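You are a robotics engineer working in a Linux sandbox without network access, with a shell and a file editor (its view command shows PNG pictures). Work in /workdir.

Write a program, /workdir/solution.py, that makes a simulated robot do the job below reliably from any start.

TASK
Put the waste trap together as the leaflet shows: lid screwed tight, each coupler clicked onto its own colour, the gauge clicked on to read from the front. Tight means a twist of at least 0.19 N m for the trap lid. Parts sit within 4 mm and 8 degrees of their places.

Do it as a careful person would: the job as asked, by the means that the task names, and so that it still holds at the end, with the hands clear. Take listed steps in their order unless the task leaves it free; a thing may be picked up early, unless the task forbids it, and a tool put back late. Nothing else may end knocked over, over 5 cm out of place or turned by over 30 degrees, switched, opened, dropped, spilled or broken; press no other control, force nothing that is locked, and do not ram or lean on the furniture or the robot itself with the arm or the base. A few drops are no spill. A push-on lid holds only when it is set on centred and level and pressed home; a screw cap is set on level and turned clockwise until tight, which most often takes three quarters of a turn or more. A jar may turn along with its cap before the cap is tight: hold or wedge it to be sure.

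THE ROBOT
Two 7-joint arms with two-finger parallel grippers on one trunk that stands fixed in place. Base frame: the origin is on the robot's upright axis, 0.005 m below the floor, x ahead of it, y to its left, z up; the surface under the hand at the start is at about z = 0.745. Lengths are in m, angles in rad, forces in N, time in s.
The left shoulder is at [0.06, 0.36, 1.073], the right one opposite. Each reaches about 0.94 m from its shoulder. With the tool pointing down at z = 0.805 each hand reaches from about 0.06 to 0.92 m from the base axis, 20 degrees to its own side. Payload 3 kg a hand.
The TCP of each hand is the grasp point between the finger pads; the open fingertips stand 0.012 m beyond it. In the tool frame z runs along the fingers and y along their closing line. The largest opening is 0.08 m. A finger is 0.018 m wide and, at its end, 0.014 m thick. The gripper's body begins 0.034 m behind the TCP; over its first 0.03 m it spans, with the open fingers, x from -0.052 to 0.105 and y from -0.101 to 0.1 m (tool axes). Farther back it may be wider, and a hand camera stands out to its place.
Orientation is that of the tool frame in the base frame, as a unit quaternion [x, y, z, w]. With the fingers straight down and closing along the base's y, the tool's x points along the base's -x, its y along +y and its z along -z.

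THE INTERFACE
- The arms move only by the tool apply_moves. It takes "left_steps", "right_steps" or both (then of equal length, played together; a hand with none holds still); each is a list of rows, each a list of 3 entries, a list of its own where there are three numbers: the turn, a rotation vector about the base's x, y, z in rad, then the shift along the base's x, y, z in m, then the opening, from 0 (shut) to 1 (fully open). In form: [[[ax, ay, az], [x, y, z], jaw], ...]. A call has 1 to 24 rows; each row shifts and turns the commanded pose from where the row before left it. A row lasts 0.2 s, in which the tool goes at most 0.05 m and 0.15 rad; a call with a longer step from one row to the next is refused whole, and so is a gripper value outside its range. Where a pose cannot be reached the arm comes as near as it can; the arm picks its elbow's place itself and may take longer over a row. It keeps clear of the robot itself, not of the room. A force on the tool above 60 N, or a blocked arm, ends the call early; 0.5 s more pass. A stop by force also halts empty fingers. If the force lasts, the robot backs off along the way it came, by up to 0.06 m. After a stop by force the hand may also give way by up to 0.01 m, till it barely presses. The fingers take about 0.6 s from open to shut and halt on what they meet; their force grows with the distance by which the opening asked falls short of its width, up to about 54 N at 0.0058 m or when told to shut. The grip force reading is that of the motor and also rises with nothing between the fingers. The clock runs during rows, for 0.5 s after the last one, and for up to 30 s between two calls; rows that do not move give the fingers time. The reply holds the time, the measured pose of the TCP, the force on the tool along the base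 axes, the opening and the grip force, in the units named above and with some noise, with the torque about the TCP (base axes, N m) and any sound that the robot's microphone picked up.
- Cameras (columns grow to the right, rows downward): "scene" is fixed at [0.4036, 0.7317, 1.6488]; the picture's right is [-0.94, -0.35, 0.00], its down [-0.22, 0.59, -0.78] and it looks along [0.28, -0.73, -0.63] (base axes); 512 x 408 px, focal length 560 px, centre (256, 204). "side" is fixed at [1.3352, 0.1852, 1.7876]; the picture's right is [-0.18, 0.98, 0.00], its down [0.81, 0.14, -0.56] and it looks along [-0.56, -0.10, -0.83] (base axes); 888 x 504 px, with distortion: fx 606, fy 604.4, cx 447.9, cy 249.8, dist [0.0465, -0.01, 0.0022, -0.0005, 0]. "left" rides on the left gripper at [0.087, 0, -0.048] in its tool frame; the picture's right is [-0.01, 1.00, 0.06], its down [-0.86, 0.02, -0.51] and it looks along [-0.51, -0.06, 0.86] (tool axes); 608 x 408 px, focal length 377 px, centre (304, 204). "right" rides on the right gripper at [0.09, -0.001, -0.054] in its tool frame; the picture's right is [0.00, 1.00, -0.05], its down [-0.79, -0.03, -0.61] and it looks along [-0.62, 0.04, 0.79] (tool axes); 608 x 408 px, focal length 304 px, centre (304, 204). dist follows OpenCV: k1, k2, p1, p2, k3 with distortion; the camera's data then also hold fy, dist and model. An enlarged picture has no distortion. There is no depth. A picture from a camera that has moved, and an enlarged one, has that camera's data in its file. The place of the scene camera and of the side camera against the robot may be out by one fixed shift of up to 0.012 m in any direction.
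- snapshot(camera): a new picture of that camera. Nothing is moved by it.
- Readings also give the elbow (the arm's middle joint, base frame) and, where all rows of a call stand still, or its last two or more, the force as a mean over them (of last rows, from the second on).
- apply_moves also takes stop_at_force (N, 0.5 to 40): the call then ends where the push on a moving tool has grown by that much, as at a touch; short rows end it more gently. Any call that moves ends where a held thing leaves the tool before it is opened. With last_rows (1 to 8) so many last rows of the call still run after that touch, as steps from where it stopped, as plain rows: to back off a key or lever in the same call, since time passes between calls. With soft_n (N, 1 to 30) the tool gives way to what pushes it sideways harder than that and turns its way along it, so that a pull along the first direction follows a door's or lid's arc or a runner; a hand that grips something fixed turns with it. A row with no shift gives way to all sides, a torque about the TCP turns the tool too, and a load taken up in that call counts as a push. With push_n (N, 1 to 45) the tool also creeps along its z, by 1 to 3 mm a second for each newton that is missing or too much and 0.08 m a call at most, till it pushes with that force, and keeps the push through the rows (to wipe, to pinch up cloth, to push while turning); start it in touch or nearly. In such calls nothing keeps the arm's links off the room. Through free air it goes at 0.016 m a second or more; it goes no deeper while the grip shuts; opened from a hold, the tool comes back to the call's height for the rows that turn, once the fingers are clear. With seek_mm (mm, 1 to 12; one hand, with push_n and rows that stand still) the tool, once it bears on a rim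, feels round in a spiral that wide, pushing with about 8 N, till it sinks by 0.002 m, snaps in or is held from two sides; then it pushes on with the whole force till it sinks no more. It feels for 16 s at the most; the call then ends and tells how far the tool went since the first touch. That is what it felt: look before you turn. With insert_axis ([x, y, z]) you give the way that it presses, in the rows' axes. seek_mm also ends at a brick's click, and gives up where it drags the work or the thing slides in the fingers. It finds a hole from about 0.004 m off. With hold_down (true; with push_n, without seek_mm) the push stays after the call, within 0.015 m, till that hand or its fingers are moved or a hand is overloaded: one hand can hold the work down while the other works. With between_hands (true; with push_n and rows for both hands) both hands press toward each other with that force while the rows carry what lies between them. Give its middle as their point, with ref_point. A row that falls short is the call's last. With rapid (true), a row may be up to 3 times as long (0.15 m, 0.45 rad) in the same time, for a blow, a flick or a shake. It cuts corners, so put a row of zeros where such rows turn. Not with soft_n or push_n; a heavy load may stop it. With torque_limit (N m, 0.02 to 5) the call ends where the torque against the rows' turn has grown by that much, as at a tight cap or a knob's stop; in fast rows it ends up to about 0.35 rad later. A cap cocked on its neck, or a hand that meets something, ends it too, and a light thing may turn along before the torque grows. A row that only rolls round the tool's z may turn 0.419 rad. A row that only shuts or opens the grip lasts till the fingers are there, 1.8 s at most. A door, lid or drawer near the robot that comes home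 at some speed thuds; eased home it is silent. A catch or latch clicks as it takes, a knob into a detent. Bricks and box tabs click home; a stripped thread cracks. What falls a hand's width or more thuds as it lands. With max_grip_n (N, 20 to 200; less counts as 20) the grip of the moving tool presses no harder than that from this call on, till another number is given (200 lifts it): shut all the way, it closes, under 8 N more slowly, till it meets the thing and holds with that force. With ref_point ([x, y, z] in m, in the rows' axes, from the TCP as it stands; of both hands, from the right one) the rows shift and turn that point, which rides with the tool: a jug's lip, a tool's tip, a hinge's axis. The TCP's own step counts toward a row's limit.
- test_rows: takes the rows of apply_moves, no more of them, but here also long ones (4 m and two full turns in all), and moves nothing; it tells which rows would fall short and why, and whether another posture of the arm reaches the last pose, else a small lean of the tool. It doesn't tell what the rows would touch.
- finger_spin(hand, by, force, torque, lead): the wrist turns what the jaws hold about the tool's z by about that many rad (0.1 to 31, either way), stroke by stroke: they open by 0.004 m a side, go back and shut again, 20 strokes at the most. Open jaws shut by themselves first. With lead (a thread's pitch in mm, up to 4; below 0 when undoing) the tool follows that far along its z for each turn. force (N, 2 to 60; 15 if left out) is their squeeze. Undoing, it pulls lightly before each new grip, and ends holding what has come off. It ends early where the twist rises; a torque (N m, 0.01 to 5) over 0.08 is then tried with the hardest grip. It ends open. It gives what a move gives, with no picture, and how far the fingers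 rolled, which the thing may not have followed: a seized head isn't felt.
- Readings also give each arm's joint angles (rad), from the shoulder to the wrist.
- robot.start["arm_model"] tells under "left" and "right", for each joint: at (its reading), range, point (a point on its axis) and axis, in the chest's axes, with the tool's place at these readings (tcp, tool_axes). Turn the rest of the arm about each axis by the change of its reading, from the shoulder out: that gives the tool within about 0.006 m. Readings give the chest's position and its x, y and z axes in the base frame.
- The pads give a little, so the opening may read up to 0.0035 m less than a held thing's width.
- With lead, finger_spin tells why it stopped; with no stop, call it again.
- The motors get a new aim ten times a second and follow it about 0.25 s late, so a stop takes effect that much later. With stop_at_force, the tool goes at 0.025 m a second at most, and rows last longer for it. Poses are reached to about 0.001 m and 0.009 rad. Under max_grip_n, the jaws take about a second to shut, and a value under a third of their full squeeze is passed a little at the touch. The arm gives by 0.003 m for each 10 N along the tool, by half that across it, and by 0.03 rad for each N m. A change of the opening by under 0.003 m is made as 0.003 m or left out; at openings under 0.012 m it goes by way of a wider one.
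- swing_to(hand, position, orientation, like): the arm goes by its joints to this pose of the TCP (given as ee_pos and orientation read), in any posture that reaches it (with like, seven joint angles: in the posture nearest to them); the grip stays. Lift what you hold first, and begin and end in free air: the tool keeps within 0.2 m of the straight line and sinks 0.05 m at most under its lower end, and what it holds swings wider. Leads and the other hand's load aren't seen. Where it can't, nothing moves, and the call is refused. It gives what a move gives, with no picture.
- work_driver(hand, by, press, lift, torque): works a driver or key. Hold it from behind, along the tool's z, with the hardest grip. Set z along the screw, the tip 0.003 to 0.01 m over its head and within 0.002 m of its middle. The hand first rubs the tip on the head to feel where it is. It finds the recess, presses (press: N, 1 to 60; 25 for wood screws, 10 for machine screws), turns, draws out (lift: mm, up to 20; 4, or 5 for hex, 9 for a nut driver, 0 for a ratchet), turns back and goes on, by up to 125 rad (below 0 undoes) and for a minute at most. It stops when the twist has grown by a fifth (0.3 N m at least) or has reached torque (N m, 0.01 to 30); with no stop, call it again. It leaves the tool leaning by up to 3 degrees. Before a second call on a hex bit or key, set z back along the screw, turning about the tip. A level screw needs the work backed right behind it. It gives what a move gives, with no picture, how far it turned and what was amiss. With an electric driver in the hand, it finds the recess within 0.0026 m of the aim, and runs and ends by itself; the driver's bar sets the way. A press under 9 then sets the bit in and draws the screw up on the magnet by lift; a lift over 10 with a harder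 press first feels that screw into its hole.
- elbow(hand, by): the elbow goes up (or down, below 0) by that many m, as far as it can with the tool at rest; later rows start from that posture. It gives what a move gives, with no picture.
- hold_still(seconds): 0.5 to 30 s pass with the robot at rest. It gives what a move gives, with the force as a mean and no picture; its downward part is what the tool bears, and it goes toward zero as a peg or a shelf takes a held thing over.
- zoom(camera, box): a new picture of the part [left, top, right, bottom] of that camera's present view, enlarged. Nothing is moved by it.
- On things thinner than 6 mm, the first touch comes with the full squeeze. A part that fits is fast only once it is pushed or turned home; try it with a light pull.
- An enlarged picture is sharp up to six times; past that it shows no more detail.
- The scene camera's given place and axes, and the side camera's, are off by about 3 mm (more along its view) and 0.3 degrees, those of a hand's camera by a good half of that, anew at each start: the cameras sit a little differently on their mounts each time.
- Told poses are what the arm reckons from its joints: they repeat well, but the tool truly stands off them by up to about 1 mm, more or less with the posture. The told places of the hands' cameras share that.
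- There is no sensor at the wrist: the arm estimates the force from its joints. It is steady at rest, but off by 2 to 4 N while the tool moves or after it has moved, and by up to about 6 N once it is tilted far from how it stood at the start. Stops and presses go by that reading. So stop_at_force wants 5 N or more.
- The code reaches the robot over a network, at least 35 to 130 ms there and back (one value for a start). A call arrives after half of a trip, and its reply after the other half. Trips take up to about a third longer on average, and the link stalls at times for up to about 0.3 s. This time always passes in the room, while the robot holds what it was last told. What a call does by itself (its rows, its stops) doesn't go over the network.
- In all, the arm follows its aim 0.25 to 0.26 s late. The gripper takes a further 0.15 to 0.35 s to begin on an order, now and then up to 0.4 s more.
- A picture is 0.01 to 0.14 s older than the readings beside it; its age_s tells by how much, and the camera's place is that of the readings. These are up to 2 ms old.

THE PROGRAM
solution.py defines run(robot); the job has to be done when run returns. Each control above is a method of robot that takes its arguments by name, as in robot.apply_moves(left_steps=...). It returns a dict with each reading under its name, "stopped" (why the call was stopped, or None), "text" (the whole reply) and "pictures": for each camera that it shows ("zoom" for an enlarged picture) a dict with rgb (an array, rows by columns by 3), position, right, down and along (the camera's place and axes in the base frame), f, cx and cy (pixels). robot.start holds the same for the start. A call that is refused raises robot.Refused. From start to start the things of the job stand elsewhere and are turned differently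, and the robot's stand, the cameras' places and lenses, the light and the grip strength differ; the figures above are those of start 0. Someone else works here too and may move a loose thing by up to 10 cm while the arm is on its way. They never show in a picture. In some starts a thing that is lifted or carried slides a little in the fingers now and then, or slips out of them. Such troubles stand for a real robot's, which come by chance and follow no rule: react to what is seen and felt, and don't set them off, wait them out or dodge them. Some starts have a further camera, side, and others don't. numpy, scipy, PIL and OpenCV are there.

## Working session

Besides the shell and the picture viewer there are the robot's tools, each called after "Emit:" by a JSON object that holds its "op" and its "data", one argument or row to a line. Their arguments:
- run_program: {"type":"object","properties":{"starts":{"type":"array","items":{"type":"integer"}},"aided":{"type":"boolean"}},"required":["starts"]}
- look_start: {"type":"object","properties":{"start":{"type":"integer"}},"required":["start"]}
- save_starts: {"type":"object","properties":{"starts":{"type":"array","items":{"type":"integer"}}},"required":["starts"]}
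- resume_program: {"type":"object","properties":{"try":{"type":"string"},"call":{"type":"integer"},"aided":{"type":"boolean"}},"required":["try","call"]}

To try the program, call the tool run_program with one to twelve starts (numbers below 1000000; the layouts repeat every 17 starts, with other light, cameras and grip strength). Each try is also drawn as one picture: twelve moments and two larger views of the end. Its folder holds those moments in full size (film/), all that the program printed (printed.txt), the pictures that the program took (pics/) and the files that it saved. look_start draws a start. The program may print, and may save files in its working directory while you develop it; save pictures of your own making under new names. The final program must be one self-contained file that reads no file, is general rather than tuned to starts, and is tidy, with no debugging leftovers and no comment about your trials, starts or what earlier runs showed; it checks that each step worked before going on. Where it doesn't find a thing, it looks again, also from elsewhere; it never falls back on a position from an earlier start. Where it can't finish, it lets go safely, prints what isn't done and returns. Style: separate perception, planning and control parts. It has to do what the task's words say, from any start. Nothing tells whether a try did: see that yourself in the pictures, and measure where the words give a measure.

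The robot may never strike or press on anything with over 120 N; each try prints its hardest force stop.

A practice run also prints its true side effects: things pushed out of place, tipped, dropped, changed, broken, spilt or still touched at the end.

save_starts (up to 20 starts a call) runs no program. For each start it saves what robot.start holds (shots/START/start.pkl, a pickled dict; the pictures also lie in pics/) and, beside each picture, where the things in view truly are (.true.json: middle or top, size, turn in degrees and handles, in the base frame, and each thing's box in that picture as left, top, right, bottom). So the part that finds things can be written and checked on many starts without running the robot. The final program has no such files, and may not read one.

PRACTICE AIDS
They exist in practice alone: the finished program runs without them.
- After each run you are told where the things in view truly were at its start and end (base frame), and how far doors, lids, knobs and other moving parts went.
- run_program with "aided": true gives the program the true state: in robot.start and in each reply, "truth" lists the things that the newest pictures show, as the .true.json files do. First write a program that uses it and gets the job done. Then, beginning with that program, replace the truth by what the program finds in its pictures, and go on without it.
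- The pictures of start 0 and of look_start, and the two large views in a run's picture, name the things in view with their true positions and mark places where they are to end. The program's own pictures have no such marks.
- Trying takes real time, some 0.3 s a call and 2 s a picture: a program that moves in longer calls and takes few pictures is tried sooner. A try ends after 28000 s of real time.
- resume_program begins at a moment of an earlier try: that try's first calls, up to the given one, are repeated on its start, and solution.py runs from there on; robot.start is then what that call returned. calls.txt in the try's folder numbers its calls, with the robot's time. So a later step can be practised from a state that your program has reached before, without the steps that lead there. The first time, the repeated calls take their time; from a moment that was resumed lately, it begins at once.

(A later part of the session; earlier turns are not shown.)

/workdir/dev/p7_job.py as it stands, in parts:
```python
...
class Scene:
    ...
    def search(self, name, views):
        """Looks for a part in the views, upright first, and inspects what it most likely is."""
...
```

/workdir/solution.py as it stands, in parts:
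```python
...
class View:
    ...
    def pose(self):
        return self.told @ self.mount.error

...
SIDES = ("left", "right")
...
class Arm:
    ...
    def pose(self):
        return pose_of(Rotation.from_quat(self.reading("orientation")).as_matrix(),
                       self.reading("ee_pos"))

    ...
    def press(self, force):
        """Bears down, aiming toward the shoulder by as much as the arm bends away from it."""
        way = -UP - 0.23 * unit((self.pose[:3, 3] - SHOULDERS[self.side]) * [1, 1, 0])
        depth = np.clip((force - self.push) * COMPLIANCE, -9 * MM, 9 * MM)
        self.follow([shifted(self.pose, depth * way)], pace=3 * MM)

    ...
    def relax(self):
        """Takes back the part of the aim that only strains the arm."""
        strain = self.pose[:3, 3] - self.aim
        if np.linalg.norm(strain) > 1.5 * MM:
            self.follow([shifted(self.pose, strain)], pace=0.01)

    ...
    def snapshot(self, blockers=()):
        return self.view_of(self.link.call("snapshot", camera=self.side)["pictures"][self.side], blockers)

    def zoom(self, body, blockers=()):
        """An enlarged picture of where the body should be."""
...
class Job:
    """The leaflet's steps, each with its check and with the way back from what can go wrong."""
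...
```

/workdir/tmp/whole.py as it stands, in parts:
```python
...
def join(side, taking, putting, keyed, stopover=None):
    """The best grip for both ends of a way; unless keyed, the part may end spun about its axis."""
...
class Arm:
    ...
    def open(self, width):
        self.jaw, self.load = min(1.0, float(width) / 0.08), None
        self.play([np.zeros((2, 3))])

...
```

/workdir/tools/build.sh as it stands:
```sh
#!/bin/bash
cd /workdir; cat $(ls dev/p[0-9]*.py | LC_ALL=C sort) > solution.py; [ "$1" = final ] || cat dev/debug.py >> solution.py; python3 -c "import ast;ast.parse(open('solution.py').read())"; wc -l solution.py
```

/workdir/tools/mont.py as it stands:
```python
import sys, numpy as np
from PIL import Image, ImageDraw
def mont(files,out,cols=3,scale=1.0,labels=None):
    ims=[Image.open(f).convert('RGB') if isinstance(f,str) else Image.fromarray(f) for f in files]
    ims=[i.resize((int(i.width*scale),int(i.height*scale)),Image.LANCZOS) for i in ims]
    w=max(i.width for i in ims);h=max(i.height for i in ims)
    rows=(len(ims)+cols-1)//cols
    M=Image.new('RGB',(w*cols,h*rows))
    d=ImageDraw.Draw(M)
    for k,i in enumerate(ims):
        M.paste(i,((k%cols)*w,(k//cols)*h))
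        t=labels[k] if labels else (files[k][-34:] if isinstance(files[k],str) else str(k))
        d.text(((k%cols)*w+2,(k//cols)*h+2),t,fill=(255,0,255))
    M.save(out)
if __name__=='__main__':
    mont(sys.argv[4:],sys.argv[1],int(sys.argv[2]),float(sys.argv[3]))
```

```bash
cd /workdir && grep -n "PLAN red" runs/041_start310/log.txt; awk '/PLAN red/{f=1} f' runs/041_start310/log.txt | cut -c1-170 | head -48
```

```text
160:265 467s PLAN red coupler left tilt -0.2 cost 0.2 
265 467s PLAN red coupler left tilt -0.2 cost 0.2 
268 472s   look red coupler 1 e0.98 c0.98 last0.98 sh1.00 at [ 695.3 -101.3  753.5] y-90
270 475s   look red coupler 2 e0.97 c0.98 last0.97 sh1.00 at [ 695.4 -101.3  753.6] y-90
271 478s    lower [0.7 0.4 0.1] F[-0.6  1.1  1.5] tw-0.11 w35.7 z755.2 strain[0.7 0.4 0.1] q1 -0.1
272 478s   look red coupler 3 e0.98 c0.97 last1.00 sh0.84 at [ 695.4 -101.3  753.6] y-90
273 480s    close  F[-0.1  1.3  1.4] tw-0.07 w15.0 z755.3 strain[0.7 0.4 0.2] q1 -0.1
276 485s   look lid 1 e0.92 c0.96 last0.92 sh1.00 at [763.  169.9 854.1] y-62
278 487s   look lid 2 e0.92 c0.95 last0.92 sh0.96 at [762.9 170.  854.2] y-62
280 489s   look lid 3 e0.91 c0.95 last0.88 sh0.66 at [762.9 169.9 854.2] y-62
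281 489s   load q0.93/0.91 red coupler 57 moved [0. 0. 0.] at [755.5 185.2 902.1] y-172
283 493s    lower [ 0.2 -0.2  3.8] F[-1.4 -0.1  2.3] tw0.07 w15.0 z881.3 strain[0. 0. 0.] q1 -0.2
284 494s    press  F[-1.5 -0.2 11.5] tw0.02 w15.0 z881.2 strain[ 1.4 -0.3  6.2] q1 -0.2
285 496s    press  F[-1.5  0.5 17.7] tw0.01 w15.0 z881.1 strain[ 2.2 -0.5 10. ] q1 -0.2
286 497s    press  F[-0.3 -0.1 21.5] tw-0.04 w15.0 z880.8 strain[ 2.7 -0.7 13. ] q1 -0.2
287 498s    press  F[-1.  -0.1 25.5] tw-0.03 w14.7 z878.4 strain[ 4.1 -0.8 14.6] q1 -0.2
288 499s    press  F[-0.8 -0.5 31.4] tw-0.03 w14.7 z877.9 strain[ 4.9 -0.9 18.6] q1 -0.2
289 501s    press  F[-0.7  0.5 38.7] tw0.01 w14.7 z877.7 strain[ 5.6 -1.6 22.4] q1 -0.2
290 502s    press  F[-2.6  1.5 41.7] tw0.08 w14.7 z876.9 strain[ 6.1 -1.5 24.4] q1 -0.2
291 503s    press  F[-2.7  0.8 47.6] tw0.06 w14.7 z876.8 strain[ 7.  -1.7 28.1] q1 -0.2
292 504s    press  F[-2.4  1.8 52.3] tw0.03 w14.7 z876.8 strain[ 7.7 -2.  31.5] q1 -0.2
292 504s TROUBLE it did not click
294 507s    ! ['heard: snap']
307 527s   INSPECT holder True 0.72 at [784.5 148.5 769.5] y-46
316 545s   INSPECT red coupler True 0.92 at [755.5 183.8 878.5] y-172
319 552s   look red coupler 1 e0.96 c1.00 last0.96 sh1.00 at [755.3 184.  879. ] y-172
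321 554s   look red coupler 2 e0.95 c0.99 last0.95 sh1.00 at [755.4 183.8 878.7] y-172
322 558s    lower [ 0.   0.6 -0.1] F[-1.7  1.3  2.2] tw0.02 w35.7 z880.0 strain[ 0.   0.6 -0.1] q1 -0.2
323 558s   look red coupler 3 e0.93 c0.98 last0.95 sh0.61 at [755.4 183.8 878.4] y-172
324 560s    close  F[-1.5  0.8  1.3] tw0.05 w15.0 z880.1 strain[ 0.   0.9 -0. ] q1 -0.2
326 561s    press  F[-2.3  0.8 12.2] tw0.03 w15.0 z879.9 strain[1.3 0.3 7. ] q1 -0.2
327 562s    press  F[-2.9  1.9 18.8] tw0.05 w15.0 z879.9 strain[ 2.2  0.  11. ] q1 -0.2
328 564s    press  F[-3.6  1.  23.7] tw0.03 w15.0 z879.8 strain[ 3.  -0.2 14.1] q1 -0.2
329 565s    press  F[-3.5  1.8 28.3] tw0.06 w15.0 z879.6 strain[ 3.7 -0.5 17.1] q1 -0.2
330 566s    press  F[ 0.   0.4 28.8] tw0.11 w15.0 z877.2 strain[ 4.3 -0.6 18.1] q1 -0.2
331 568s    press  F[-1.6  2.  39.3] tw0.10 w15.0 z877.2 strain[ 5.6 -1.  24. ] q1 -0.2
332 569s    press  F[-1.7  0.8 42.1] tw0.09 w15.0 z877.1 strain[ 6.3 -1.  26.7] q1 -0.2
333 570s    press  F[-2.7  2.1 48.4] tw0.07 w15.0 z877.1 strain[ 7.2 -1.4 30.8] q1 -0.2
334 571s    press  F[-1.6  1.3 54.4] tw0.12 w15.0 z877.0 strain[ 7.8 -1.5 34. ] q1 -0.2
334 571s TROUBLE it did not click
335 573s    ! ['heard: pop']
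336 574s    ! ['heard: snap']
349 595s   INSPECT holder True 0.74 at [784.3 148.5 769.5] y-46
358 612s   INSPECT red coupler True 0.92 at [755.5 184.5 878.5] y-172
361 619s   look red coupler 1 e0.96 c1.00 last0.96 sh1.00 at [755.2 184.5 878.8] y-172
363 621s   look red coupler 2 e0.94 c0.99 last0.92 sh1.00 at [755.1 184.6 879.1] y-172
364 625s    lower [-0.6 -0.2 -0.4] F[-0.8  0.7  2.2] tw0.08 w36.0 z880.2 strain[-0.6 -0.2 -0.4] q1 -0.1
365 625s   look red coupler 3 e0.96 c0.97 last0.99 sh0.78 at [755.2 184.5 878.8] y-172
366 627s    close  F[-0.9  0.6  2. ] tw0.07 w15.0 z880.5 strain[-0.5 -0.2 -0.1] q1 -0.1
```

```bash
cd /workdir && awk '/PLAN red/{f=1} f' runs/041_start307/log.txt | grep -v "find \| press " | cut -c1-170 | head -75
```

```text
306 534s PLAN red coupler right tilt -0.2 cost 0.1 
309 539s   look red coupler 1 e0.99 c0.92 last0.99 sh1.00 at [ 662.4 -379.9  750.4] y-90
311 541s   look red coupler 2 e0.96 c0.94 last0.94 sh1.00 at [ 662.4 -379.9  750.4] y-90
312 544s    lower [0.4 0.6 0.5] F[ 0.4  1.1 -1.4] tw0.04 w35.9 z752.8 strain[0.4 0.6 0.5] q1 0.3
313 544s   look red coupler 3 e0.96 c0.93 last0.96 sh0.88 at [ 662.5 -379.9  750.2] y-90
314 546s    close  F[ 0.4  1.  -1.3] tw0.03 w14.5 z752.8 strain[0.3 0.4 0.5] q1 0.3
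317 550s   look lid 1 e0.72 c0.65 last0.72 sh1.00 at [ 823.8 -212.8  847.4] y32
319 552s   look lid 2 e0.70 c0.71 last0.69 sh0.70 at [ 823.9 -212.8  847.1] y33
321 554s   look lid 3 e0.69 c0.71 last0.68 sh0.66 at [ 823.9 -212.8  847.1] y33
322 554s   load q0.85/0.87 red coupler 63 moved [0. 0. 0.] at [ 810.5 -220.5  893.3] y-17
324 558s    lower [ 0.3 -0.6 10.9] F[-0.8  1.2  0.2] tw-0.05 w14.5 z881.4 strain[0. 0. 0.] q1 0.1
325 575s    ! ['the right tool went since the first touch: [-0.0015, 0.0012, 0.0002]']
325 575s    seek  F[2.6 1.3 7.9] tw0.06 w14.5 z881.5 strain[0. 0. 4.] q1 0.1
327 577s    lower [ 0.2  0.1 10.9] F[0.4 0.5 0.4] tw0.00 w14.5 z881.4 strain[0. 0. 0.] q1 0.1
328 594s    ! ['the right tool went since the first touch: [-0.002, 0.0012, 0.0003]']
328 594s    seek  F[2.3 2.6 6.4] tw0.03 w14.5 z881.5 strain[0.  0.  2.6] q1 0.1
330 596s    lower [ 0.9 -0.4  6.1] F[0.3 1.6 0.8] tw0.17 w14.5 z876.6 strain[0. 0. 0.] q1 0.1
339 607s TROUBLE it did not click
354 630s   INSPECT holder True 0.72 at [ 815.7 -241.2  765. ] y-106
363 647s   INSPECT red coupler True 0.94 at [ 804.9 -219.6  870.8] y-17
363 647s PLAN red coupler right tilt -0.2 cost 0.2 
366 652s   look red coupler 1 e0.99 c0.96 last0.99 sh1.00 at [ 804.8 -219.3  870.8] y-17
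368 654s   look red coupler 2 e0.97 c0.96 last0.95 sh0.95 at [ 804.9 -219.3  870.6] y-17
369 658s    lower [ 0.3 -0.2 -0.3] F[ 2.5  0.8 -1.7] tw0.00 w35.4 z872.1 strain[ 0.3 -0.2 -0.3] q1 -0.0
370 658s   look red coupler 3 e0.96 c0.96 last0.95 sh0.82 at [ 804.9 -219.3  870.4] y-17
371 664s    close  F[ 2.3  1.  -1.3] tw-0.01 w22.3 z872.4 strain[ 0.1 -0.1 -0. ] q1 -0.0
371 664s TROUBLE the fingers did not close on it
385 685s   INSPECT holder True 0.73 at [ 815.8 -241.1  764.9] y-106
394 702s   INSPECT red coupler True 0.93 at [ 804.6 -218.3  870.5] y-17
394 702s PLAN red coupler right tilt -0.2 cost 0.2 
397 707s   look red coupler 1 e0.96 c0.92 last0.96 sh0.92 at [ 804.7 -218.5  870.7] y-17
399 710s   look red coupler 2 e0.95 c0.93 last0.93 sh0.95 at [ 804.6 -218.4  870.6] y-17
400 713s    lower [ 0.2  0.3 -0.1] F[0.  0.3 0.4] tw0.11 w36.1 z872.4 strain[ 0.2  0.3 -0.1] q1 -0.3
401 713s   look red coupler 3 e0.96 c0.92 last0.96 sh0.83 at [ 804.6 -218.5  870.6] y-17
402 715s    close  F[0.1 0.9 1.1] tw-0.01 w14.5 z872.6 strain[0.3 0.3 0.1] q1 -0.3
405 717s   look lid 1 e0.67 c0.73 last0.67 sh1.00 at [ 823.1 -212.7  847.2] y33
407 719s   look lid 2 e0.64 c0.70 last0.61 sh1.00 at [ 823.1 -212.5  846.8] y33
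409 721s   look lid 3 e0.64 c0.68 last0.63 sh0.92 at [ 823.1 -212.6  846.7] y33
410 721s   load q0.82/0.92 red coupler 62 moved [0. 0. 0.] at [ 810.1 -221.6  892.7] y-7
412 724s    lower [ 0.5  0.1 11.9] F[-0.1 -0.3  0.8] tw0.00 w14.5 z881.4 strain[0. 0. 0.] q1 -0.3
413 741s    ! ['the right tool went since the first touch: [0.0003, 0.0013, 0.0]']
413 741s    seek  F[ 0.8 -0.9  5.8] tw0.33 w14.5 z881.6 strain[0.  0.  2.4] q1 -0.3
415 743s    lower [-0.4  0.1 11.9] F[ 0.1  0.6 -0.1] tw0.28 w14.5 z881.4 strain[0. 0. 0.] q1 -0.3
416 760s    ! ['the right tool went since the first touch: [-0.0019, 0.0011, 0.0003]']
416 760s    seek  F[2.7 0.3 6.3] tw0.29 w14.5 z881.7 strain[0. 0. 1.] q1 -0.3
417 762s    lower [-0.4  0.  11.3] F[-0.4  0.7 -0.1] tw0.29 w14.5 z880.8 strain[0. 0. 0.] q1 -0.3
419 764s   look lid 4 e0.56 c0.66 last0.32 sh0.94 at [ 823.1 -212.6  846.7] y33
420 764s   load q0.79/0.92 red coupler 62 moved [-0.2  0.2 -0.8] at [ 808.7 -221.4  892.3] y-7
422 767s    lower [ 0.5  0.3 11. ] F[0.8 1.6 0.9] tw0.14 w14.5 z881.4 strain[0. 0. 0.] q1 -0.3
423 784s    ! ['the right tool went since the first touch: [-0.0015, 0.0009, 0.0001]']
423 784s    seek  F[2.4 2.7 7.6] tw0.19 w14.5 z881.6 strain[0.  0.  4.2] q1 -0.3
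425 786s    lower [ 0.2  0.  11. ] F[-1.   0.6  0.5] tw0.19 w14.5 z881.4 strain[0. 0. 0.] q1 -0.3
426 804s    ! ['the right tool went since the first touch: [-0.0023, 0.0011, 0.0003]']
426 804s    seek  F[1.8 1.4 7.8] tw0.25 w14.5 z881.7 strain[0. 0. 3.] q1 -0.3
428 806s    lower [ 0.3 -0.1  2.4] F[-1.5  0.4  3.3] tw0.32 w14.5 z872.8 strain[ 0.3 -0.1  2.4] q1 -0.3
438 818s TROUBLE it did not click
441 821s   load q0.85/0.89 red coupler 62 moved [0. 0. 0.] at [ 804.6 -218.2  900.8] y-17
443 826s    lower [ 0.1 -0.   9.4] F[-2.3  2.4 -1.2] tw0.19 w14.5 z872.8 strain[0. 0. 0.] q1 -0.3
457 849s   INSPECT holder True 0.71 at [ 815.9 -241.2  764.7] y-106
466 866s   INSPECT red coupler True 0.95 at [ 805.3 -218.5  870.5] y-17
469 871s   look red coupler 1 e0.99 c0.92 last0.99 sh0.95 at [ 805.1 -218.5  870.8] y-17
471 873s   look red coupler 2 e0.95 c0.93 last0.91 sh0.95 at [ 805.1 -218.4  870.6] y-17
472 877s    lower [ 0.1 -0.4 -0.7] F[-0.3 -0.2  1.6] tw0.22 w35.7 z871.7 strain[ 0.1 -0.4 -0.7] q1 -0.4
473 877s   look red coupler 3 e0.95 c0.93 last0.95 sh0.83 at [ 805.  -218.3  870.2] y-17
474 878s    close  F[-0.2 -0.3  2.2] tw0.16 w14.5 z872.8 strain[ 0.4 -0.7  0.4] q1 -0.4
484 889s TROUBLE it did not click
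487 892s   load q0.84/0.87 red coupler 63 moved [0. 0. 0.] at [ 805.3 -218.8  900. ] y-17
489 897s    lower [ 0.6  0.7 10.1] F[-0.2  0.   0.5] tw0.13 w14.5 z872.9 strain[0. 0. 0.] q1 -0.4
503 921s   INSPECT holder True 0.74 at [ 815.7 -241.   764.6] y-106
512 938s   INSPECT red coupler True 0.95 at [ 805.1 -218.   870.5] y-17
512 938s PLAN red coupler right tilt -0.2 cost 0.2 
515 943s   look red coupler 1 e0.95 c0.96 last0.95 sh0.94 at [ 805.  -218.1  870.7] y-17
517 945s   look red coupler 2 e0.94 c0.95 last0.92 sh0.95 at [ 804.9 -217.9  870.4] y-17
518 948s    lower [ 0.3 -0.1  0.5] F[ 0.1  0.8 -0.5] tw0.14 w35.7 z872.7 strain[ 0.3 -0.1  0.5] q1 -0.5
519 948s   look red coupler 3 e0.93 c0.94 last0.93 sh0.83 at [ 804.9 -218.   870.4] y-17
```

```bash
cd /workdir && awk '/PLAN lid/{f=1} /PLAN red/{f=0} f' runs/041_start307/log.txt | grep -v "find " | cut -c1-150 | tail -42; ls runs/041_start307/v0[23]*lid*.jpg | tr '\n' ' ' | sed 's#runs/041_start307/##g'
```

```text
258 462s    ! ['stopped in row 17 (right hand): the torque grew by the amount asked; the commanded pose is now the measured one']
258 462s    twist 0.95 F[0.6 0.2 0.9] tw0.18 w58.2 z849.9 strain[0. 0. 0.] q1 -0.0
259 464s    press  F[ 2.1  0.3 13.2] tw0.15 w58.2 z849.7 strain[1.7 0.2 8.8] q1 -0.0
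260 465s    twist 0.01 F[ 1.8  1.6 13.4] tw0.16 w58.2 z849.6 strain[ 1.6 -0.1  8.7] q1 -0.0
261 466s    twist 0.02 F[ 2.5  1.  13.5] tw0.19 w58.2 z849.6 strain[ 1.7 -0.1  8.7] q1 -0.0
262 467s    twist 0.01 F[ 2.2  1.7 13. ] tw0.21 w58.2 z849.6 strain[ 1.6 -0.2  8.7] q1 -0.0
263 468s    twist 0.02 F[ 0.7  2.6 12.8] tw0.12 w58.2 z849.6 strain[ 1.4 -0.6  8.7] q1 -0.0
264 469s    twist 0.02 F[ 2.6  1.7 12.9] tw0.05 w58.2 z849.6 strain[ 1.5 -0.5  8.7] q1 -0.0
265 470s    twist 0.01 F[ 0.5  0.  13.4] tw0.16 w58.2 z849.6 strain[ 1.5 -0.2  8.7] q1 0.0
266 471s    press  F[ 0.8  0.1 17.5] tw0.15 w58.2 z849.5 strain[ 2.2 -0.1 11.5] q1 0.0
267 478s    twist 1.40 F[ 0.2 -1.5 16. ] tw0.17 w58.2 z848.9 strain[ 1.9 -1.  11.5] q1 0.4
268 479s    press  F[-0.8 -1.8 19.1] tw0.17 w58.2 z848.9 strain[ 2.2 -0.9 12.9] q1 0.4
269 483s    twist 1.05 F[-2.6 -1.6 18.5] tw-0.13 w58.2 z848.3 strain[ 1.2 -0.2 12.8] q1 0.3
272 485s   peel q0.79 gap 7.1 lean 0.31
277 496s   look lid 1 e0.66 c0.79 last0.66 sh1.00 at [ 823.2 -212.1  848. ] y116
279 497s   look lid 2 e0.65 c0.76 last0.65 sh1.00 at [ 823.3 -211.8  847.7] y116
280 501s    lower [-0.1 -0.  -0.1] F[1.  1.5 0.4] tw0.09 w80.0 z849.0 strain[-0.1 -0.  -0.1] q1 -0.1
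281 503s    close  F[0.8 1.5 0.4] tw0.09 w57.7 z849.1 strain[-0.1 -0.  -0. ] q1 -0.1
282 504s    press  F[ 1.   2.6 13.3] tw0.04 w57.7 z849.0 strain[1.7 0.2 8.9] q1 -0.1
283 510s    ! ['stopped in row 16 (right hand): the torque grew by the amount asked; the commanded pose is now the measured one']
283 510s    twist 0.97 F[2.4 0.9 1.1] tw0.26 w57.7 z848.6 strain[0. 0. 0.] q1 0.0
284 512s    press  F[ 2.7  1.6 12.5] tw0.27 w57.7 z848.5 strain[1.8 0.2 8.9] q1 0.0
285 513s    twist 0.01 F[ 2.9  1.2 12. ] tw0.29 w57.7 z848.5 strain[ 1.7 -0.   8.9] q1 0.0
286 514s    twist 0.01 F[ 1.6 -0.3 12.6] tw0.33 w57.7 z848.5 strain[1.9 0.1 8.9] q1 0.0
287 515s    twist 0.02 F[ 1.8 -0.5 12.5] tw0.31 w57.7 z848.5 strain[1.9 0.1 8.9] q1 0.0
288 516s    twist 0.02 F[ 3.1 -0.5 12.6] tw0.29 w57.7 z848.5 strain[1.7 0.1 8.9] q1 0.0
289 517s    twist 0.01 F[ 1.2 -1.7 12.8] tw0.32 w57.7 z848.5 strain[2.1 0.1 8.9] q1 0.0
290 518s    twist 0.02 F[ 2.8 -1.2 12.7] tw0.36 w57.7 z848.5 strain[1.8 0.  8.9] q1 0.1
291 519s    press  F[ 2.1 -1.1 17. ] tw0.34 w57.7 z848.4 strain[ 2.7  0.2 11.9] q1 0.1
292 521s    ! ['stopped in row 6 (right hand): the torque grew by the amount asked; the commanded pose is now the measured one']
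292 521s    twist 0.32 F[ 1.6 -0.7  1.9] tw0.42 w57.7 z848.3 strain[0. 0. 0.] q1 0.1
293 523s    press  F[ 0.3  0.2 13.7] tw0.35 w57.7 z848.2 strain[2.1 0.3 8.9] q1 0.1
294 524s    twist 0.01 F[ 2.1  0.2 14.4] tw0.54 w57.7 z848.2 strain[2.  0.1 8.9] q1 0.1
295 525s    twist 0.01 F[ 1.8 -0.4 13.6] tw0.43 w57.7 z848.2 strain[2.  0.2 8.9] q1 0.1
296 526s    twist 0.01 F[ 1.  -0.8 14. ] tw0.46 w57.7 z848.2 strain[2.2 0.5 8.9] q1 0.1
297 527s    twist 0.01 F[ 1.1 -0.3 13.9] tw0.64 w57.7 z848.2 strain[2.1 0.4 8.9] q1 0.1
298 528s    twist 0.01 F[ 1.1  0.3 14. ] tw0.58 w57.7 z848.2 strain[2.2 0.4 8.9] q1 0.2
299 529s    twist 0.00 F[ 0.9  0.1 14.2] tw1.03 w57.7 z848.2 strain[2.1 0.4 8.9] q1 0.2
302 531s   peel q0.93 gap 6.7 lean 0.31
304 532s   look lid 1 e0.65 c0.74 last0.65 sh1.00 at [ 824.  -213.   847.1] y33
306 534s   look lid 2 e0.67 c0.77 last0.68 sh1.00 at [ 824.1 -213.   847.1] y32
306 534s CHECK lid [0.  0.4 0.1] yaw 138.0
v0209_lid.jpg v0211_lid.jpg v0227_lid.jpg v0229_lid.jpg v0252_lid.jpg v0254_lid.jpg v0277_lid.jpg v0279_lid.jpg v0304_lid.jpg v0306_lid.jpg v0317_lid.jpg v0319_lid.jpg v0321_lid.jpg 
```

```bash
cd /workdir && grep -E "look lid|peel|CHECK|twist [01]\.[1-9]|look holder" runs/041_start307/log.txt | awk '$1>170 && $1<258' | cut -c1-140; d=runs/041_start307; python3 tools/mont.py tmp/a.png 3 0.9 $d/v0229_lid.jpg $d/v0254_lid.jpg $d/v0306_lid.jpg $(ls $d/v0354_insp*.jpg | head -3)
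```

```text
171 293s   look lid 2 e0.65 c0.74 last0.66 sh1.00 at [ 773.2 -416.9  753. ] y-127
173 297s   look lid 3 e0.68 c0.76 last0.81 sh0.62 at [ 773.1 -416.9  753.1] y-126
177 303s   look holder 1 e0.78 c1.00 last0.78 sh0.60 at [ 815.9 -241.1  764.9] y-106
179 305s   look holder 2 e0.75 c1.00 last0.71 sh0.48 at [ 815.8 -241.   764.7] y-106
181 307s   look holder 3 e0.80 c1.00 last0.89 sh0.54 at [ 815.8 -240.9  764.7] y-106
186 312s   peel q0.75 gap 7.5 lean 0.30
191 322s   look lid 1 e0.65 c0.72 last0.65 sh1.00 at [ 823.5 -212.9  854.1] y175
193 324s   look lid 2 e0.65 c0.74 last0.66 sh1.00 at [ 823.6 -213.   854. ] y175
197 338s    twist 1.40 F[ 2.3 -0.6 11.1] tw0.37 w58.4 z854.9 strain[1.  0.5 9. ] q1 -0.0
199 344s    twist 1.40 F[ 1.  -0.9 17.6] tw0.11 w58.4 z854.2 strain[ 1.4  1.7 12.7] q1 0.3
201 348s    twist 0.51 F[ 0.5  0.5 17.8] tw0.24 w58.4 z854.0 strain[ 1.4  2.3 12.8] q1 0.3
204 350s   peel q0.68 gap 6.8 lean 0.30
209 360s   look lid 1 e0.69 c0.72 last0.69 sh1.00 at [ 822.9 -212.   852.6] y-14
211 362s   look lid 2 e0.67 c0.71 last0.65 sh1.00 at [ 822.9 -212.1  852.7] y-14
215 375s    twist 1.40 F[ 2.   1.7 12.4] tw0.18 w57.7 z853.8 strain[ 1.3 -0.4  9.2] q1 0.0
217 382s    twist 1.41 F[ 3.2 -0.8 15. ] tw0.14 w57.7 z853.3 strain[ 1.  -0.5 12.7] q1 0.4
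219 386s    twist 0.51 F[ 5.6 -0.7 19.6] tw0.04 w57.7 z853.0 strain[ 1.1  0.3 14.6] q1 0.3
222 388s   peel q0.78 gap 5.9 lean 0.30
227 398s   look lid 1 e0.64 c0.77 last0.64 sh1.00 at [ 822.9 -212.1  850.9] y156
229 400s   look lid 2 e0.65 c0.75 last0.65 sh1.00 at [ 823.  -211.8  850.8] y155
233 416s    twist 1.40 F[1.7 0.9 1.1] tw0.35 w58.4 z851.9 strain[0. 0. 0.] q1 0.0
242 431s    twist 1.40 F[-1.4 -0.8 18.4] tw0.15 w58.4 z850.9 strain[ 2.5  0.1 11.8] q1 0.4
244 435s    twist 0.61 F[ 0.8 -1.  17.4] tw0.01 w58.4 z850.8 strain[ 1.7  0.  11.6] q1 0.3
247 437s   peel q0.81 gap 7.2 lean 0.30
252 447s   look lid 1 e0.67 c0.69 last0.67 sh1.00 at [ 822.9 -211.9  849.3] y-45
254 449s   look lid 2 e0.68 c0.69 last0.69 sh1.00 at [ 822.8 -212.1  849.4] y-44
```

View /workdir/tmp/a.png

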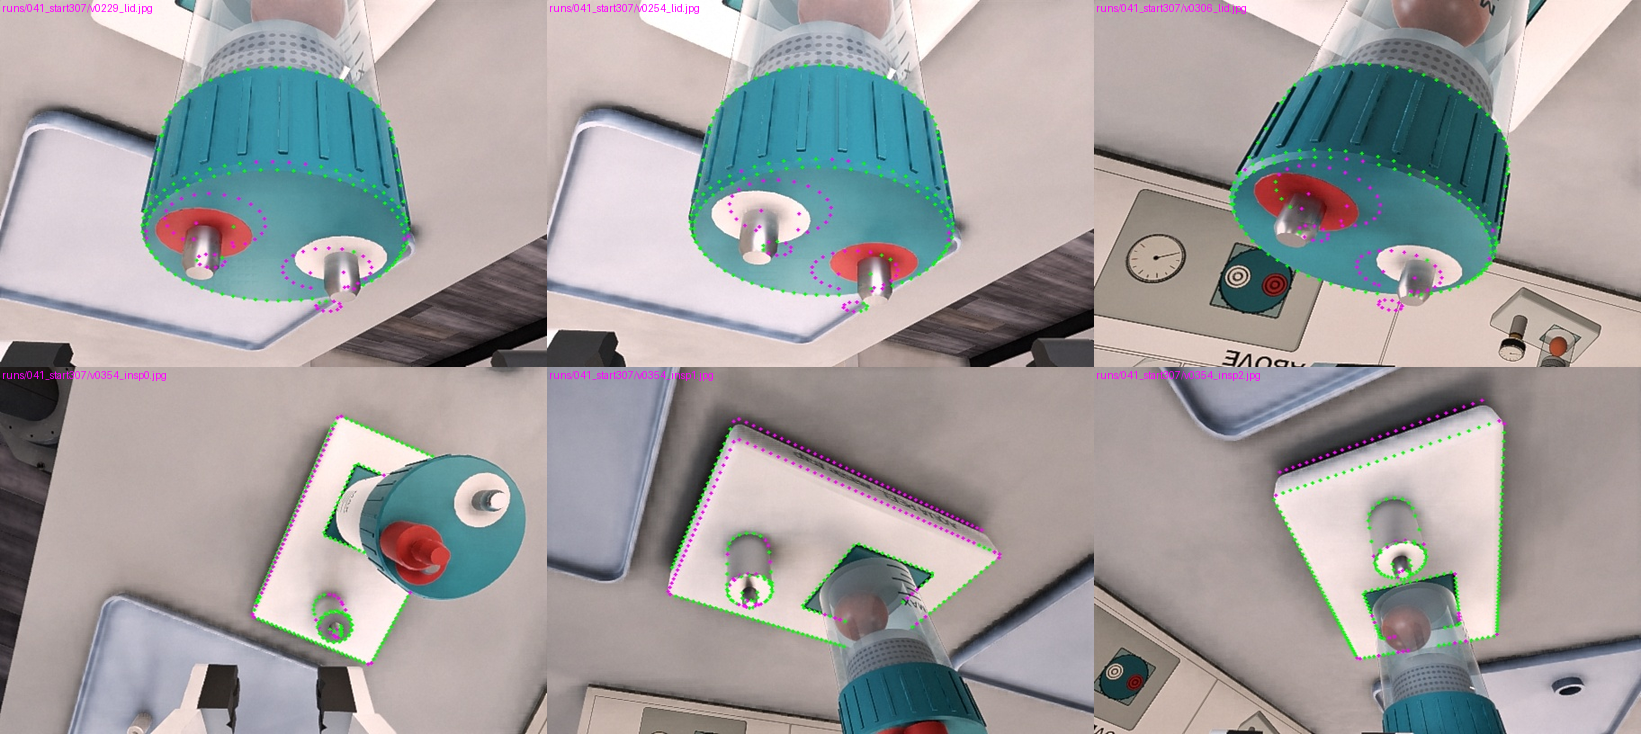

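```bash
cd /workdir && cat > tmp/w8.py <<'EOF'
import glob,re,sys
for f in sorted(sum((glob.glob('runs/%s_start*/log.txt'%p) for p in sys.argv[1:]),[])):
    L=open(f).read().split('\n'); out=[]; cur=None
    for l in L:
        m=re.search(r'PLAN (red|white|gauge).*?(left|right) tilt (\S+)',l)
        if m and 'via' not in l: cur=dict(n=m[1][0]+m[2][0]+m[3],z0=None,p=[],snap=None); out.append(cur)
        elif 'PLAN' in l or 'TROUBLE' in l: cur=None
        elif cur:
            m=re.search(r'(lower|press|seek) .*F\[([^\]]*)\].* w(\S+) z(\S+)',l)
            if 'snap' in l and cur['snap'] is None: cur['snap']=len(cur['p'])
            if m and m[1]=='lower': cur['z0']=float(m[4]); cur['w']=m[3]
            if m and m[1]=='press': cur['p'].append((float(m[2].split()[2]),cur['z0']-float(m[4])))
    print(f[5:-8].replace('_start',':'),' | '.join('%s %s'%(c['n'],('%s%.0fN dz'%('' if c['snap'] is not None else 'NO ',c['p'][-1][0])+','.join('%.1f'%d for _,d in c['p'][-3:])) if c['p'] else '-') for c in out))
EOF
python3 tmp/w8.py 033 038 041; awk '$1>=330 && $1<=340 || $1>=474 && $1<=486' runs/041_start307/log.txt | cut -c1-110;  awk '$1>=520' runs/041_start307/log.txt | grep -v "find \| press "| cut -c1-130 | head -24
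```

```text
033:104 
033:105 rr-0.2 46N dz0.5,0.7,1.4 | wr-0.2 27N dz0.2,0.3,1.2 | gr-0.2 14N dz0.1,1.0
033:106 rl-0.2 28N dz0.3,0.4,1.3 | wl-0.3 21N dz0.3,0.5,1.4 | gl-0.1 18N dz0.1,0.3,1.2
033:107 rl-0.3 14N dz0.1,1.1 | wr-0.4 10N dz0.9 | gr0.3 36N dz0.5,0.9,1.7
033:108 rl-0.2 - | rl-0.2 - | rl-0.2 - | rl-0.2 - | rl-0.2 - | rl-0.2 - | rl-0.2 - | rl-0.2 18N dz0.5,0.9,1.7 | wl-0.2 24N dz0.3,0.4,1.3 | gr0.3 7N dz0.0
033:109 rl-0.2 21N dz0.0,0.2,1.1 | wl-0.3 19N dz0.2,0.3,1.3 | gl-0.3 28N dz0.2,0.1,1.2
033:111 rl-0.2 40N dz0.7,1.0,2.4 | wl-0.2 40N dz0.8,1.0,2.2 | gl-0.2 14N dz0.1,1.1
033:112 
033:113 
033:114 rr-0.2 18N dz0.0,0.1,1.3 | wr-0.2 12N dz0.4,1.4 | gr0.2 12N dz0.1,1.5
033:115 rr-0.3 39N dz0.5,1.0,2.6 | wr-0.4 33N dz0.6,0.8,1.2 | gr0.3 12N dz0.3,1.2
033:116 rr-0.2 8N dz1.2 | wr-0.2 14N dz0.3,1.5 | gr0.2 37N dz0.3,0.5,1.5
038:104 rl-0.2 40N dz0.4,0.5,1.4 | wl-0.2 35N dz0.4,0.5,1.3 | gl-0.2 36N dz0.5,0.7,1.4
038:112 rl-0.2 37N dz0.5,0.6,1.5 | wl-0.2 38N dz0.3,0.4,1.3 | gl-0.3 24N dz0.2,0.3,1.3
038:117 rl-0.2 18N dz0.3,1.4 | wl-0.2 29N dz0.2,0.3,1.1 | gl-0.2 38N dz0.2,0.4,1.3
038:118 rl-0.3 - | rl-0.6 15N dz0.2,1.1 | wl-0.5 16N dz0.3,0.4,1.4 | gl-0.6 28N dz0.0,0.1,1.2
038:119 rr-0.2 37N dz0.4,0.5,1.5 | wr-0.2 35N dz0.7,0.8,1.7 | gr-0.3 40N dz0.4,0.5,1.4
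038:120 rr-0.2 24N dz0.3,0.3,1.5 | wr-0.2 26N dz0.4,0.5,1.4 | gr0.2 27N dz0.3,0.5,1.5
038:121 rl-0.2 40N dz0.5,0.7,1.6 | wl-0.2 34N dz0.3,0.5,1.4 | gl-0.2 8N dz1.1
038:122 rr-0.2 39N dz0.6,0.7,1.9 | wr-0.2 39N dz0.5,0.6,1.6 | gr-0.2 23N dz0.2,0.4,1.5
038:123 rl-0.2 29N dz1.6,2.4,6.2 | wl-0.3 30N dz0.3,1.2,2.3 | gl-0.1 33N dz0.4,1.0,1.9
038:124 rl-0.3 40N dz0.4,0.5,1.5 | wl-0.2 40N dz0.1,0.2,1.2 | gr0.3 24N dz0.2,0.4,1.5
038:125 rl-0.2 39N dz0.5,0.7,1.6 | wl-0.2 36N dz0.3,0.4,1.6 | gr0.3 13N dz0.3,1.2
038:127 rl-0.2 34N dz0.6,0.8,1.8 | wl-0.2 31N dz0.3,0.5,1.5 | gl0.2 -
041:300 rr-0.3 41N dz0.4,0.5,1.3 | wr-0.4 40N dz0.5,0.7,1.5 | gr0.2 10N dz0.0
041:301 rr-0.2 38N dz0.8,0.9,1.7 | wr-0.2 22N dz0.2,0.2,1.2 | gr0.2 5N dz1.0
041:302 rr-0.3 39N dz0.5,0.4,1.6 | wr-0.4 34N dz0.1,0.2,1.3 | gr0.3 22N dz0.3,0.5,1.4
041:303 
041:304 rl-0.2 35N dz0.2,0.3,1.2 | wl-0.2 36N dz0.2,0.3,1.3 | gl-0.2 36N dz0.4,0.5,1.3
041:305 rl-0.3 14N dz0.0,1.0 | wl-0.5 13N dz0.4,1.3 | gl-0.7 11N dz0.2,1.3
041:306 rr-0.2 35N dz0.6,0.7,1.5 | wr-0.2 32N dz0.5,0.6,1.5 | gr0.2 - | gr0.2 30N dz0.4,0.5,1.5
041:307 rr-0.2 NO 51N dz1.1,1.3,1.4 | rr-0.2 - | rr-0.2 NO 52N dz0.3,0.3,0.4 | rr-0.2 -
041:308 rl-0.2 20N dz0.1,0.2,1.4 | wl-0.2 33N dz0.3,0.4,1.0 | gl-0.2 39N dz0.3,0.5,1.3
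041:309 rr-0.2 20N dz0.5,0.6,1.5 | wr-0.2 19N dz0.1,0.3,1.3 | gr-0.2 20N dz0.1,0.2,1.1
041:310 rl-0.2 NO 52N dz4.4,4.5,4.5
041:311 rl-0.3 25N dz0.3,0.4,1.5 | wl-0.2 39N dz0.3,0.4,1.6 | gr0.3 38N dz0.4,0.6,1.6
330 596s    lower [ 0.9 -0.4  6.1] F[0.3 1.6 0.8] tw0.17 w14.5 z876.6 strain[0. 0. 0.] q1 0.1
331 598s    press  F[-0.3  1.3 10.2] tw0.16 w14.5 z876.3 strain[1.2 0.3 5.9] q1 0.1
332 599s    press  F[-1.3  1.1 15.9] tw0.12 w14.5 z876.1 strain[2.1 0.4 9.4] q1 0.1
333 600s    press  F[-0.9  1.  20. ] tw0.15 w14.5 z876.0 strain[ 2.5  0.6 12.7] q1 0.1
334 601s    press  F[-0.6  0.7 25.6] tw0.11 w14.5 z875.8 strain[ 3.3  0.7 16.3] q1 0.1
335 602s    press  F[-1.5 -0.8 30.5] tw0.10 w14.5 z875.7 strain[ 4.2  1.1 19.7] q1 0.1
336 604s    press  F[-2.2 -1.1 35.9] tw0.09 w14.5 z875.6 strain[ 5.1  1.3 23.2] q1 0.1
337 605s    press  F[-1.8 -0.9 39.5] tw0.06 w14.5 z875.5 strain[ 5.8  1.6 26.5] q1 0.1
338 606s    press  F[-2.  -0.7 45.2] tw0.07 w14.5 z875.3 strain[ 6.8  1.7 30.4] q1 0.1
339 607s    press  F[-2.7 -0.6 51.4] tw0.09 w14.5 z875.2 strain[ 7.7  2.  34. ] q1 0.1
339 607s TROUBLE it did not click
474 878s    close  F[-0.2 -0.3  2.2] tw0.16 w14.5 z872.8 strain[ 0.4 -0.7  0.4] q1 -0.4
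476 880s    press  F[-0.5 -0.7 11.4] tw0.21 w14.5 z872.6 strain[ 1.6 -0.3  6.2] q1 -0.4
477 881s    press  F[-0.1 -0.5 17.1] tw0.22 w14.5 z872.6 strain[ 2.1 -0.2  9.9] q1 -0.4
478 882s    press  F[-0.9 -0.9 21.7] tw0.24 w14.5 z872.5 strain[ 2.9 -0.  13.1] q1 -0.4
479 883s    press  F[-0.8 -0.8 27.2] tw0.22 w14.5 z872.5 strain[ 3.2  0.5 16.6] q1 -0.4
480 885s    press  F[ 0.1 -1.  31.4] tw0.18 w14.5 z872.5 strain[ 3.7  0.7 19.9] q1 -0.4
481 886s    press  F[ 0.5 -0.9 35.2] tw0.17 w14.5 z872.4 strain[ 4.3  0.8 23.4] q1 -0.4
482 887s    press  F[ 0.7 -1.3 42.6] tw0.23 w14.5 z872.5 strain[ 5.2  1.3 27.9] q1 -0.4
483 888s    press  F[ 0.2 -1.3 47.1] tw0.24 w14.5 z872.4 strain[ 6.   1.5 30.8] q1 -0.4
484 889s    press  F[ 0.6 -1.3 51.2] tw0.21 w14.5 z872.3 strain[ 6.7  1.7 34. ] q1 -0.4
484 889s TROUBLE it did not click
520 950s    close  F[ 0.1  0.8 -0.5] tw0.13 w14.5 z872.8 strain[ 0.2 -0.1  0.6] q1 -0.5
523 952s   look lid 1 e0.69 c0.73 last0.69 sh1.00 at [ 822.8 -212.9  847.2] y33
525 954s   look lid 2 e0.66 c0.71 last0.63 sh1.00 at [ 822.7 -212.7  846.8] y35
527 956s   look lid 3 e0.65 c0.69 last0.62 sh0.91 at [ 822.6 -212.6  846.8] y35
528 956s   load q0.87/0.90 red coupler 63 moved [0. 0. 0.] at [ 809.9 -221.5  892.3] y-6
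530 959s    lower [-0.2  0.8 11.4] F[-0.1  0.8 -0.3] tw0.13 w14.5 z881.5 strain[0. 0. 0.] q1 -0.5
531 976s    ! ['the right tool went since the first touch: [-0.0002, 0.0013, -0.0001]']
531 976s    seek  F[1.6 1.  7.8] tw0.09 w14.5 z881.4 strain[0.  0.  4.5] q1 -0.5
533 978s    lower [ 0.2  0.  11.5] F[-0.1  1.8  0.5] tw0.18 w14.5 z881.6 strain[0. 0. 0.] q1 -0.5
534 996s    ! ['the right tool went since the first touch: [0.0, 0.002, -0.0001]']
534 996s    seek  F[1.7 0.7 6.5] tw0.06 w14.5 z881.5 strain[0.  0.  2.4] q1 -0.5
536 998s    lower [ 0.3  0.1 11.3] F[0.5 2.2 0.6] tw0.09 w14.5 z881.4 strain[0. 0. 0.] q1 -0.5
538 999s   look lid 4 e0.60 c0.68 last0.46 sh0.93 at [ 822.6 -212.7  846.8] y35
539 999s   load q0.83/0.84 red coupler 63 moved [0. 0. 0.] at [ 808.7 -220.9  892.1] y-5
541 1002s    lower [ 0.4  0.1 11.4] F[2.2 1.1 0.1] tw0.19 w14.5 z881.5 strain[0. 0. 0.] q1 -0.5
542 1020s    ! ['the right tool went since the first touch: [-0.0004, 0.0015, 0.0]']
542 1020s    seek  F[0.2 1.9 6.6] tw0.10 w14.5 z881.5 strain[0. 0. 3.] q1 -0.5
544 1022s    lower [ 0.2  0.1 11.3] F[-0.6  2.1  0.5] tw0.06 w14.5 z881.4 strain[0. 0. 0.] q1 -0.5
545 1039s    ! ['the right tool went since the first touch: [-0.0018, 0.0011, 0.0002]']
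545 1039s    seek  F[1.4 2.9 6. ] tw0.10 w14.5 z881.6 strain[0.  0.  1.3] q1 -0.4
546 1040s    lower [ 0.3 -0.9 11.2] F[-0.7  1.3 -0.7] tw0.14 w14.5 z881.3 strain[0. 0. 0.] q1 -0.4
546 1040s TROUBLE it does not go in
548 1042s   load q0.90/0.92 red coupler 63 moved [0. 0. 0.] at [ 803.4 -217.6  900.5] y-17
550 1046s    lower [ 0.8 -0.2 10.4] F[0.  1.6 1. ] tw0.16 w14.5 z873.3 strain[0. 0. 0.] q1 -0.4
```

```bash
cd /workdir && awk '$1>=550' runs/041_start307/log.txt | grep -v "find \|look "| cut -c1-130 | head -24; tools/build.sh final; cat > tmp/exp_head.py <<'EOF'

def _job(robot):
    np.set_printoptions(precision=1, suppress=True)
    pics={s:robot.snapshot(camera=s)['pictures'][s] for s in SIDES}
    robot.start['pictures']=pics
    return Job(robot)
def _tell(robot,arm,tag,name='hose coupler'):
    r=robot.zoom(camera=arm.side,box=[204,100,404,234]); p=arm.pose[:3,3]
    r2=robot.snapshot(camera=arm.side)
    t=min((t for t in r2['truth'] if t['name']==name),key=lambda t:np.linalg.norm(p-t['centre']))
    l=[t for t in r2['truth'] if t['name']=='trap lid'][0]
    print(tag,'F%.0f z%.1f'%(arm.push,p[2]*1000),(np.array(t['centre'])-l['centre'])*1000,t['tilt'],'lid %.1f'%(1000*l['centre'][2]),l['tilt'],arm.link.sounds); arm.link.sounds.clear()
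EOF
cat tmp/exp_head.py >> solution.py; cat >> solution.py <<'EOF'
def run(robot):
    job=_job(robot); arm=job.arms['left']; arm.jaw=0.0; arm.tare=1.5
    _tell(robot,arm,'0')
    for force in range(12,54,5):
        arm.press(force); _tell(robot,arm,force)
    arm.relax(); _tell(robot,arm,'relax')
    arm.open(0.03); _tell(robot,arm,'open')
EOF
```

```text
550 1046s    lower [ 0.8 -0.2 10.4] F[0.  1.6 1. ] tw0.16 w14.5 z873.3 strain[0. 0. 0.] q1 -0.4
564 1070s   INSPECT holder True 0.73 at [ 815.7 -241.1  764.7] y-106
573 1087s   INSPECT red coupler True 0.94 at [ 806.4 -218.1  870.4] y-17
579 1098s    lower [-0.2  0.1 -0.1] F[ 0.   0.8 -0.3] tw0.22 w35.7 z872.8 strain[-0.2  0.1 -0.1] q1 -0.5
581 1104s    close  F[0.  1.4 0.2] tw0.16 w15.9 z873.3 strain[-0.4  0.4  0.4] q1 -0.5
582 1104s TROUBLE the red coupler does not click
584 1106s   load q0.57/0.81 red coupler 81 moved [-1.6  0.1 -1.9] at [ 804.5 -218.1  898.6] y-17
586 1110s    lower [ 0.1 -0.3  0.3] F[ 0.7  1.8 -0.3] tw0.11 w14.5 z865.3 strain[ 0.1 -0.3  0.3] q1 -0.5
587 1111s    ! ['heard: thud']
590 1117s END pics 190 real 1705 cpu 100
1970 solution.py
```

Emit:
{"op": "resume_program", "data": {
  "try": "041_start310",
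  "call": 283,
  "aided": true
}}

```text
start 310: the program ran to its end; ended at 511 s after 37 calls; force stops 0; side effects: trap lid is still touched; picture: runs/042_start310/film.png
truly, at the start (base frame, m): waste trap holder middle [0.784, 0.148, 0.77], turned -46.0 degrees; waste jar middle [0.744, 0.45, 0.789], turned -78.0 degrees; float ball middle [0.634, 0.328, 0.759], turned -81.0 degrees; strainer basket middle [0.76, 0.347, 0.764], turned -81.0 degrees; pleated filter middle [0.618, 0.431, 0.761], turned -81.0 degrees; trap lid middle [0.817, -0.091, 0.757], turned -81.0 degrees; hose coupler middle [0.695, -0.101, 0.754], turned -81.0 degrees; hose coupler middle [0.704, -0.157, 0.754], turned -81.0 degrees; vacuum gauge middle [0.819, -0.192, 0.754], turned -81.0 degrees; fittings tray middle [0.767, -0.147, 0.741], turned -81.0 degrees; jar tray middle [0.689, 0.389, 0.741], turned -81.0 degrees
truly, at the end (base frame, m): waste trap holder middle [0.784, 0.148, 0.77], turned -46.0 degrees; waste jar middle [0.762, 0.17, 0.797], turned -47.0 degrees; float ball middle [0.757, 0.175, 0.776], turned -85.0 degrees; strainer basket middle [0.762, 0.17, 0.833], turned -98.0 degrees; pleated filter middle [0.763, 0.171, 0.834], turned -101.0 degrees; trap lid middle [0.762, 0.17, 0.854], turned -61.0 degrees; hose coupler middle [0.754, 0.184, 0.879], turned -170.0 degrees; hose coupler middle [0.704, -0.157, 0.754], turned -81.0 degrees; vacuum gauge middle [0.819, -0.192, 0.754], turned -81.0 degrees; jar tray middle [0.689, 0.389, 0.741], turned -81.0 degrees; waste trap leaflet middle [1.102, 0.097, 0.867], turned -93.0 degrees; fittings tray middle [0.767, -0.147, 0.741], turned -81.0 degrees
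0 F1 z881.4 [-8. 14. 26.] 0 lid 854.0 0 []
12 F10 z881.3 [-8. 14. 26.] 0 lid 854.0 0 []
17 F16 z881.2 [-8. 14. 26.] 1 lid 854.0 0 []
22 F19 z881.1 [-8. 14. 26.] 1 lid 854.0 0 []
27 F22 z878.7 [-8. 14. 26.] 1 lid 854.0 0 []
32 F29 z878.1 [-8. 14. 26.] 1 lid 854.0 0 []
37 F36 z877.8 [-8. 14. 26.] 1 lid 854.0 0 []
42 F39 z876.8 [-7. 14. 25.] 1 lid 854.0 0 ['heard: snap']
47 F47 z876.7 [-8. 14. 25.] 1 lid 854.0 0 []
52 F52 z876.7 [-8. 14. 25.] 1 lid 854.0 0 []
relax F2 z877.3 [-7. 14. 25.] 1 lid 854.0 0 ['heard: pop']
open F2 z877.2 [-8. 14. 25.] 0 lid 854.0 0 ['heard: snap']
```

```bash
cd /workdir && grep -l "heard: pop" runs/0[2-4]*/log.txt | tr '\n' ' '; echo; grep -E "jar" runs/041_start301/log.txt | cut -c1-130 | head -24; echo; awk '/PLAN basket/{f=1} f' runs/041_start303/log.txt | cut -c1-170 | head -12
```

```text
runs/038_start123/log.txt runs/041_start310/log.txt 
21 39s   find jar q0.75 [912.  148.2 798.6] lean 0
43 104s PLAN jar left tilt -0.5 cost 0.9 via [705. -45.] lean 0
47 112s   look jar 1 e0.88 c0.87 last0.88 sh1.00 at [912.3 148.3 798.9] y-99
49 114s   look jar 2 e0.86 c0.90 last0.82 sh0.98 at [912.2 148.2 799.2] y-99
51 118s   look jar 3 e0.82 c0.94 last0.78 sh0.72 at [912.2 148.2 799.2] y-99
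56 130s   load q0.85/0.91 jar 104 moved [0. 0. 0.] at [705.5 -45.2 828.5] y160
74 160s   INSPECT jar True 0.75 at [705.2 -42.6 794. ] y160
74 160s PLAN jar right tilt -0.2 cost 0.2 
77 167s   look jar 1 e0.75 c0.94 last0.75 sh1.00 at [704.9 -42.5 795. ] y160
79 169s   look jar 2 e0.77 c0.79 last0.75 sh1.00 at [705.1 -42.8 794.6] y160
81 173s   look jar 3 e0.74 c0.84 last0.71 sh0.75 at [705.3 -42.9 793.9] y160
90 184s   load q0.77/0.83 jar 121 moved [0. 0. 0.] at [ 824.4 -115.6  834.1] y-75
95 190s   look jar 1 e0.83 c1.00 last0.83 sh1.00 at [ 825.5 -115.4  807.4] y-75
97 192s   look jar 2 e0.73 c1.00 last0.63 sh0.91 at [ 824.9 -115.   805.9] y-75
97 192s CHECK jar [-0.2  0.5  0. ] yaw -0.0

132 237s PLAN basket right tilt -0.8 cost 1.6 
136 248s   look basket 1 e0.91 c0.48 last0.78 sh1.00 at [876.   12.5 776.5] y-90
138 250s   look basket 2 e0.94 c0.38 last0.60 sh1.00 at [876.   12.7 776. ] y-90
139 253s    lower [ 0.1 -0.   0.4] F[-1.3 -1.6  1.5] tw0.14 w68.7 z802.6 strain[ 0.1 -0.   0.4] q1 0.0
140 253s   look basket 3 e0.97 c0.37 last0.72 sh0.91 at [876.   12.8 776. ] y-90
141 255s    close  F[-0.8 -1.   0.7] tw0.08 w47.9 z802.9 strain[0.1 0.3 0.7] q1 0.0
144 263s    ! ['heard: thud', 'stopped in row 7 (right hand): the held thing left the tool; the commanded pose is now the measured one']
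144 263s TROUBLE it slipped out of the fingers
145 264s    ! ['heard: thud, thud']
158 284s   INSPECT holder True 0.69 at [ 833.2 -186.4  781.3] y-78
162 290s   find basket q0.40 [600.2 330.8 776.7] lean 0
171 306s   INSPECT basket False 0.06 at [594.3 338.7 780. ] y-90
```

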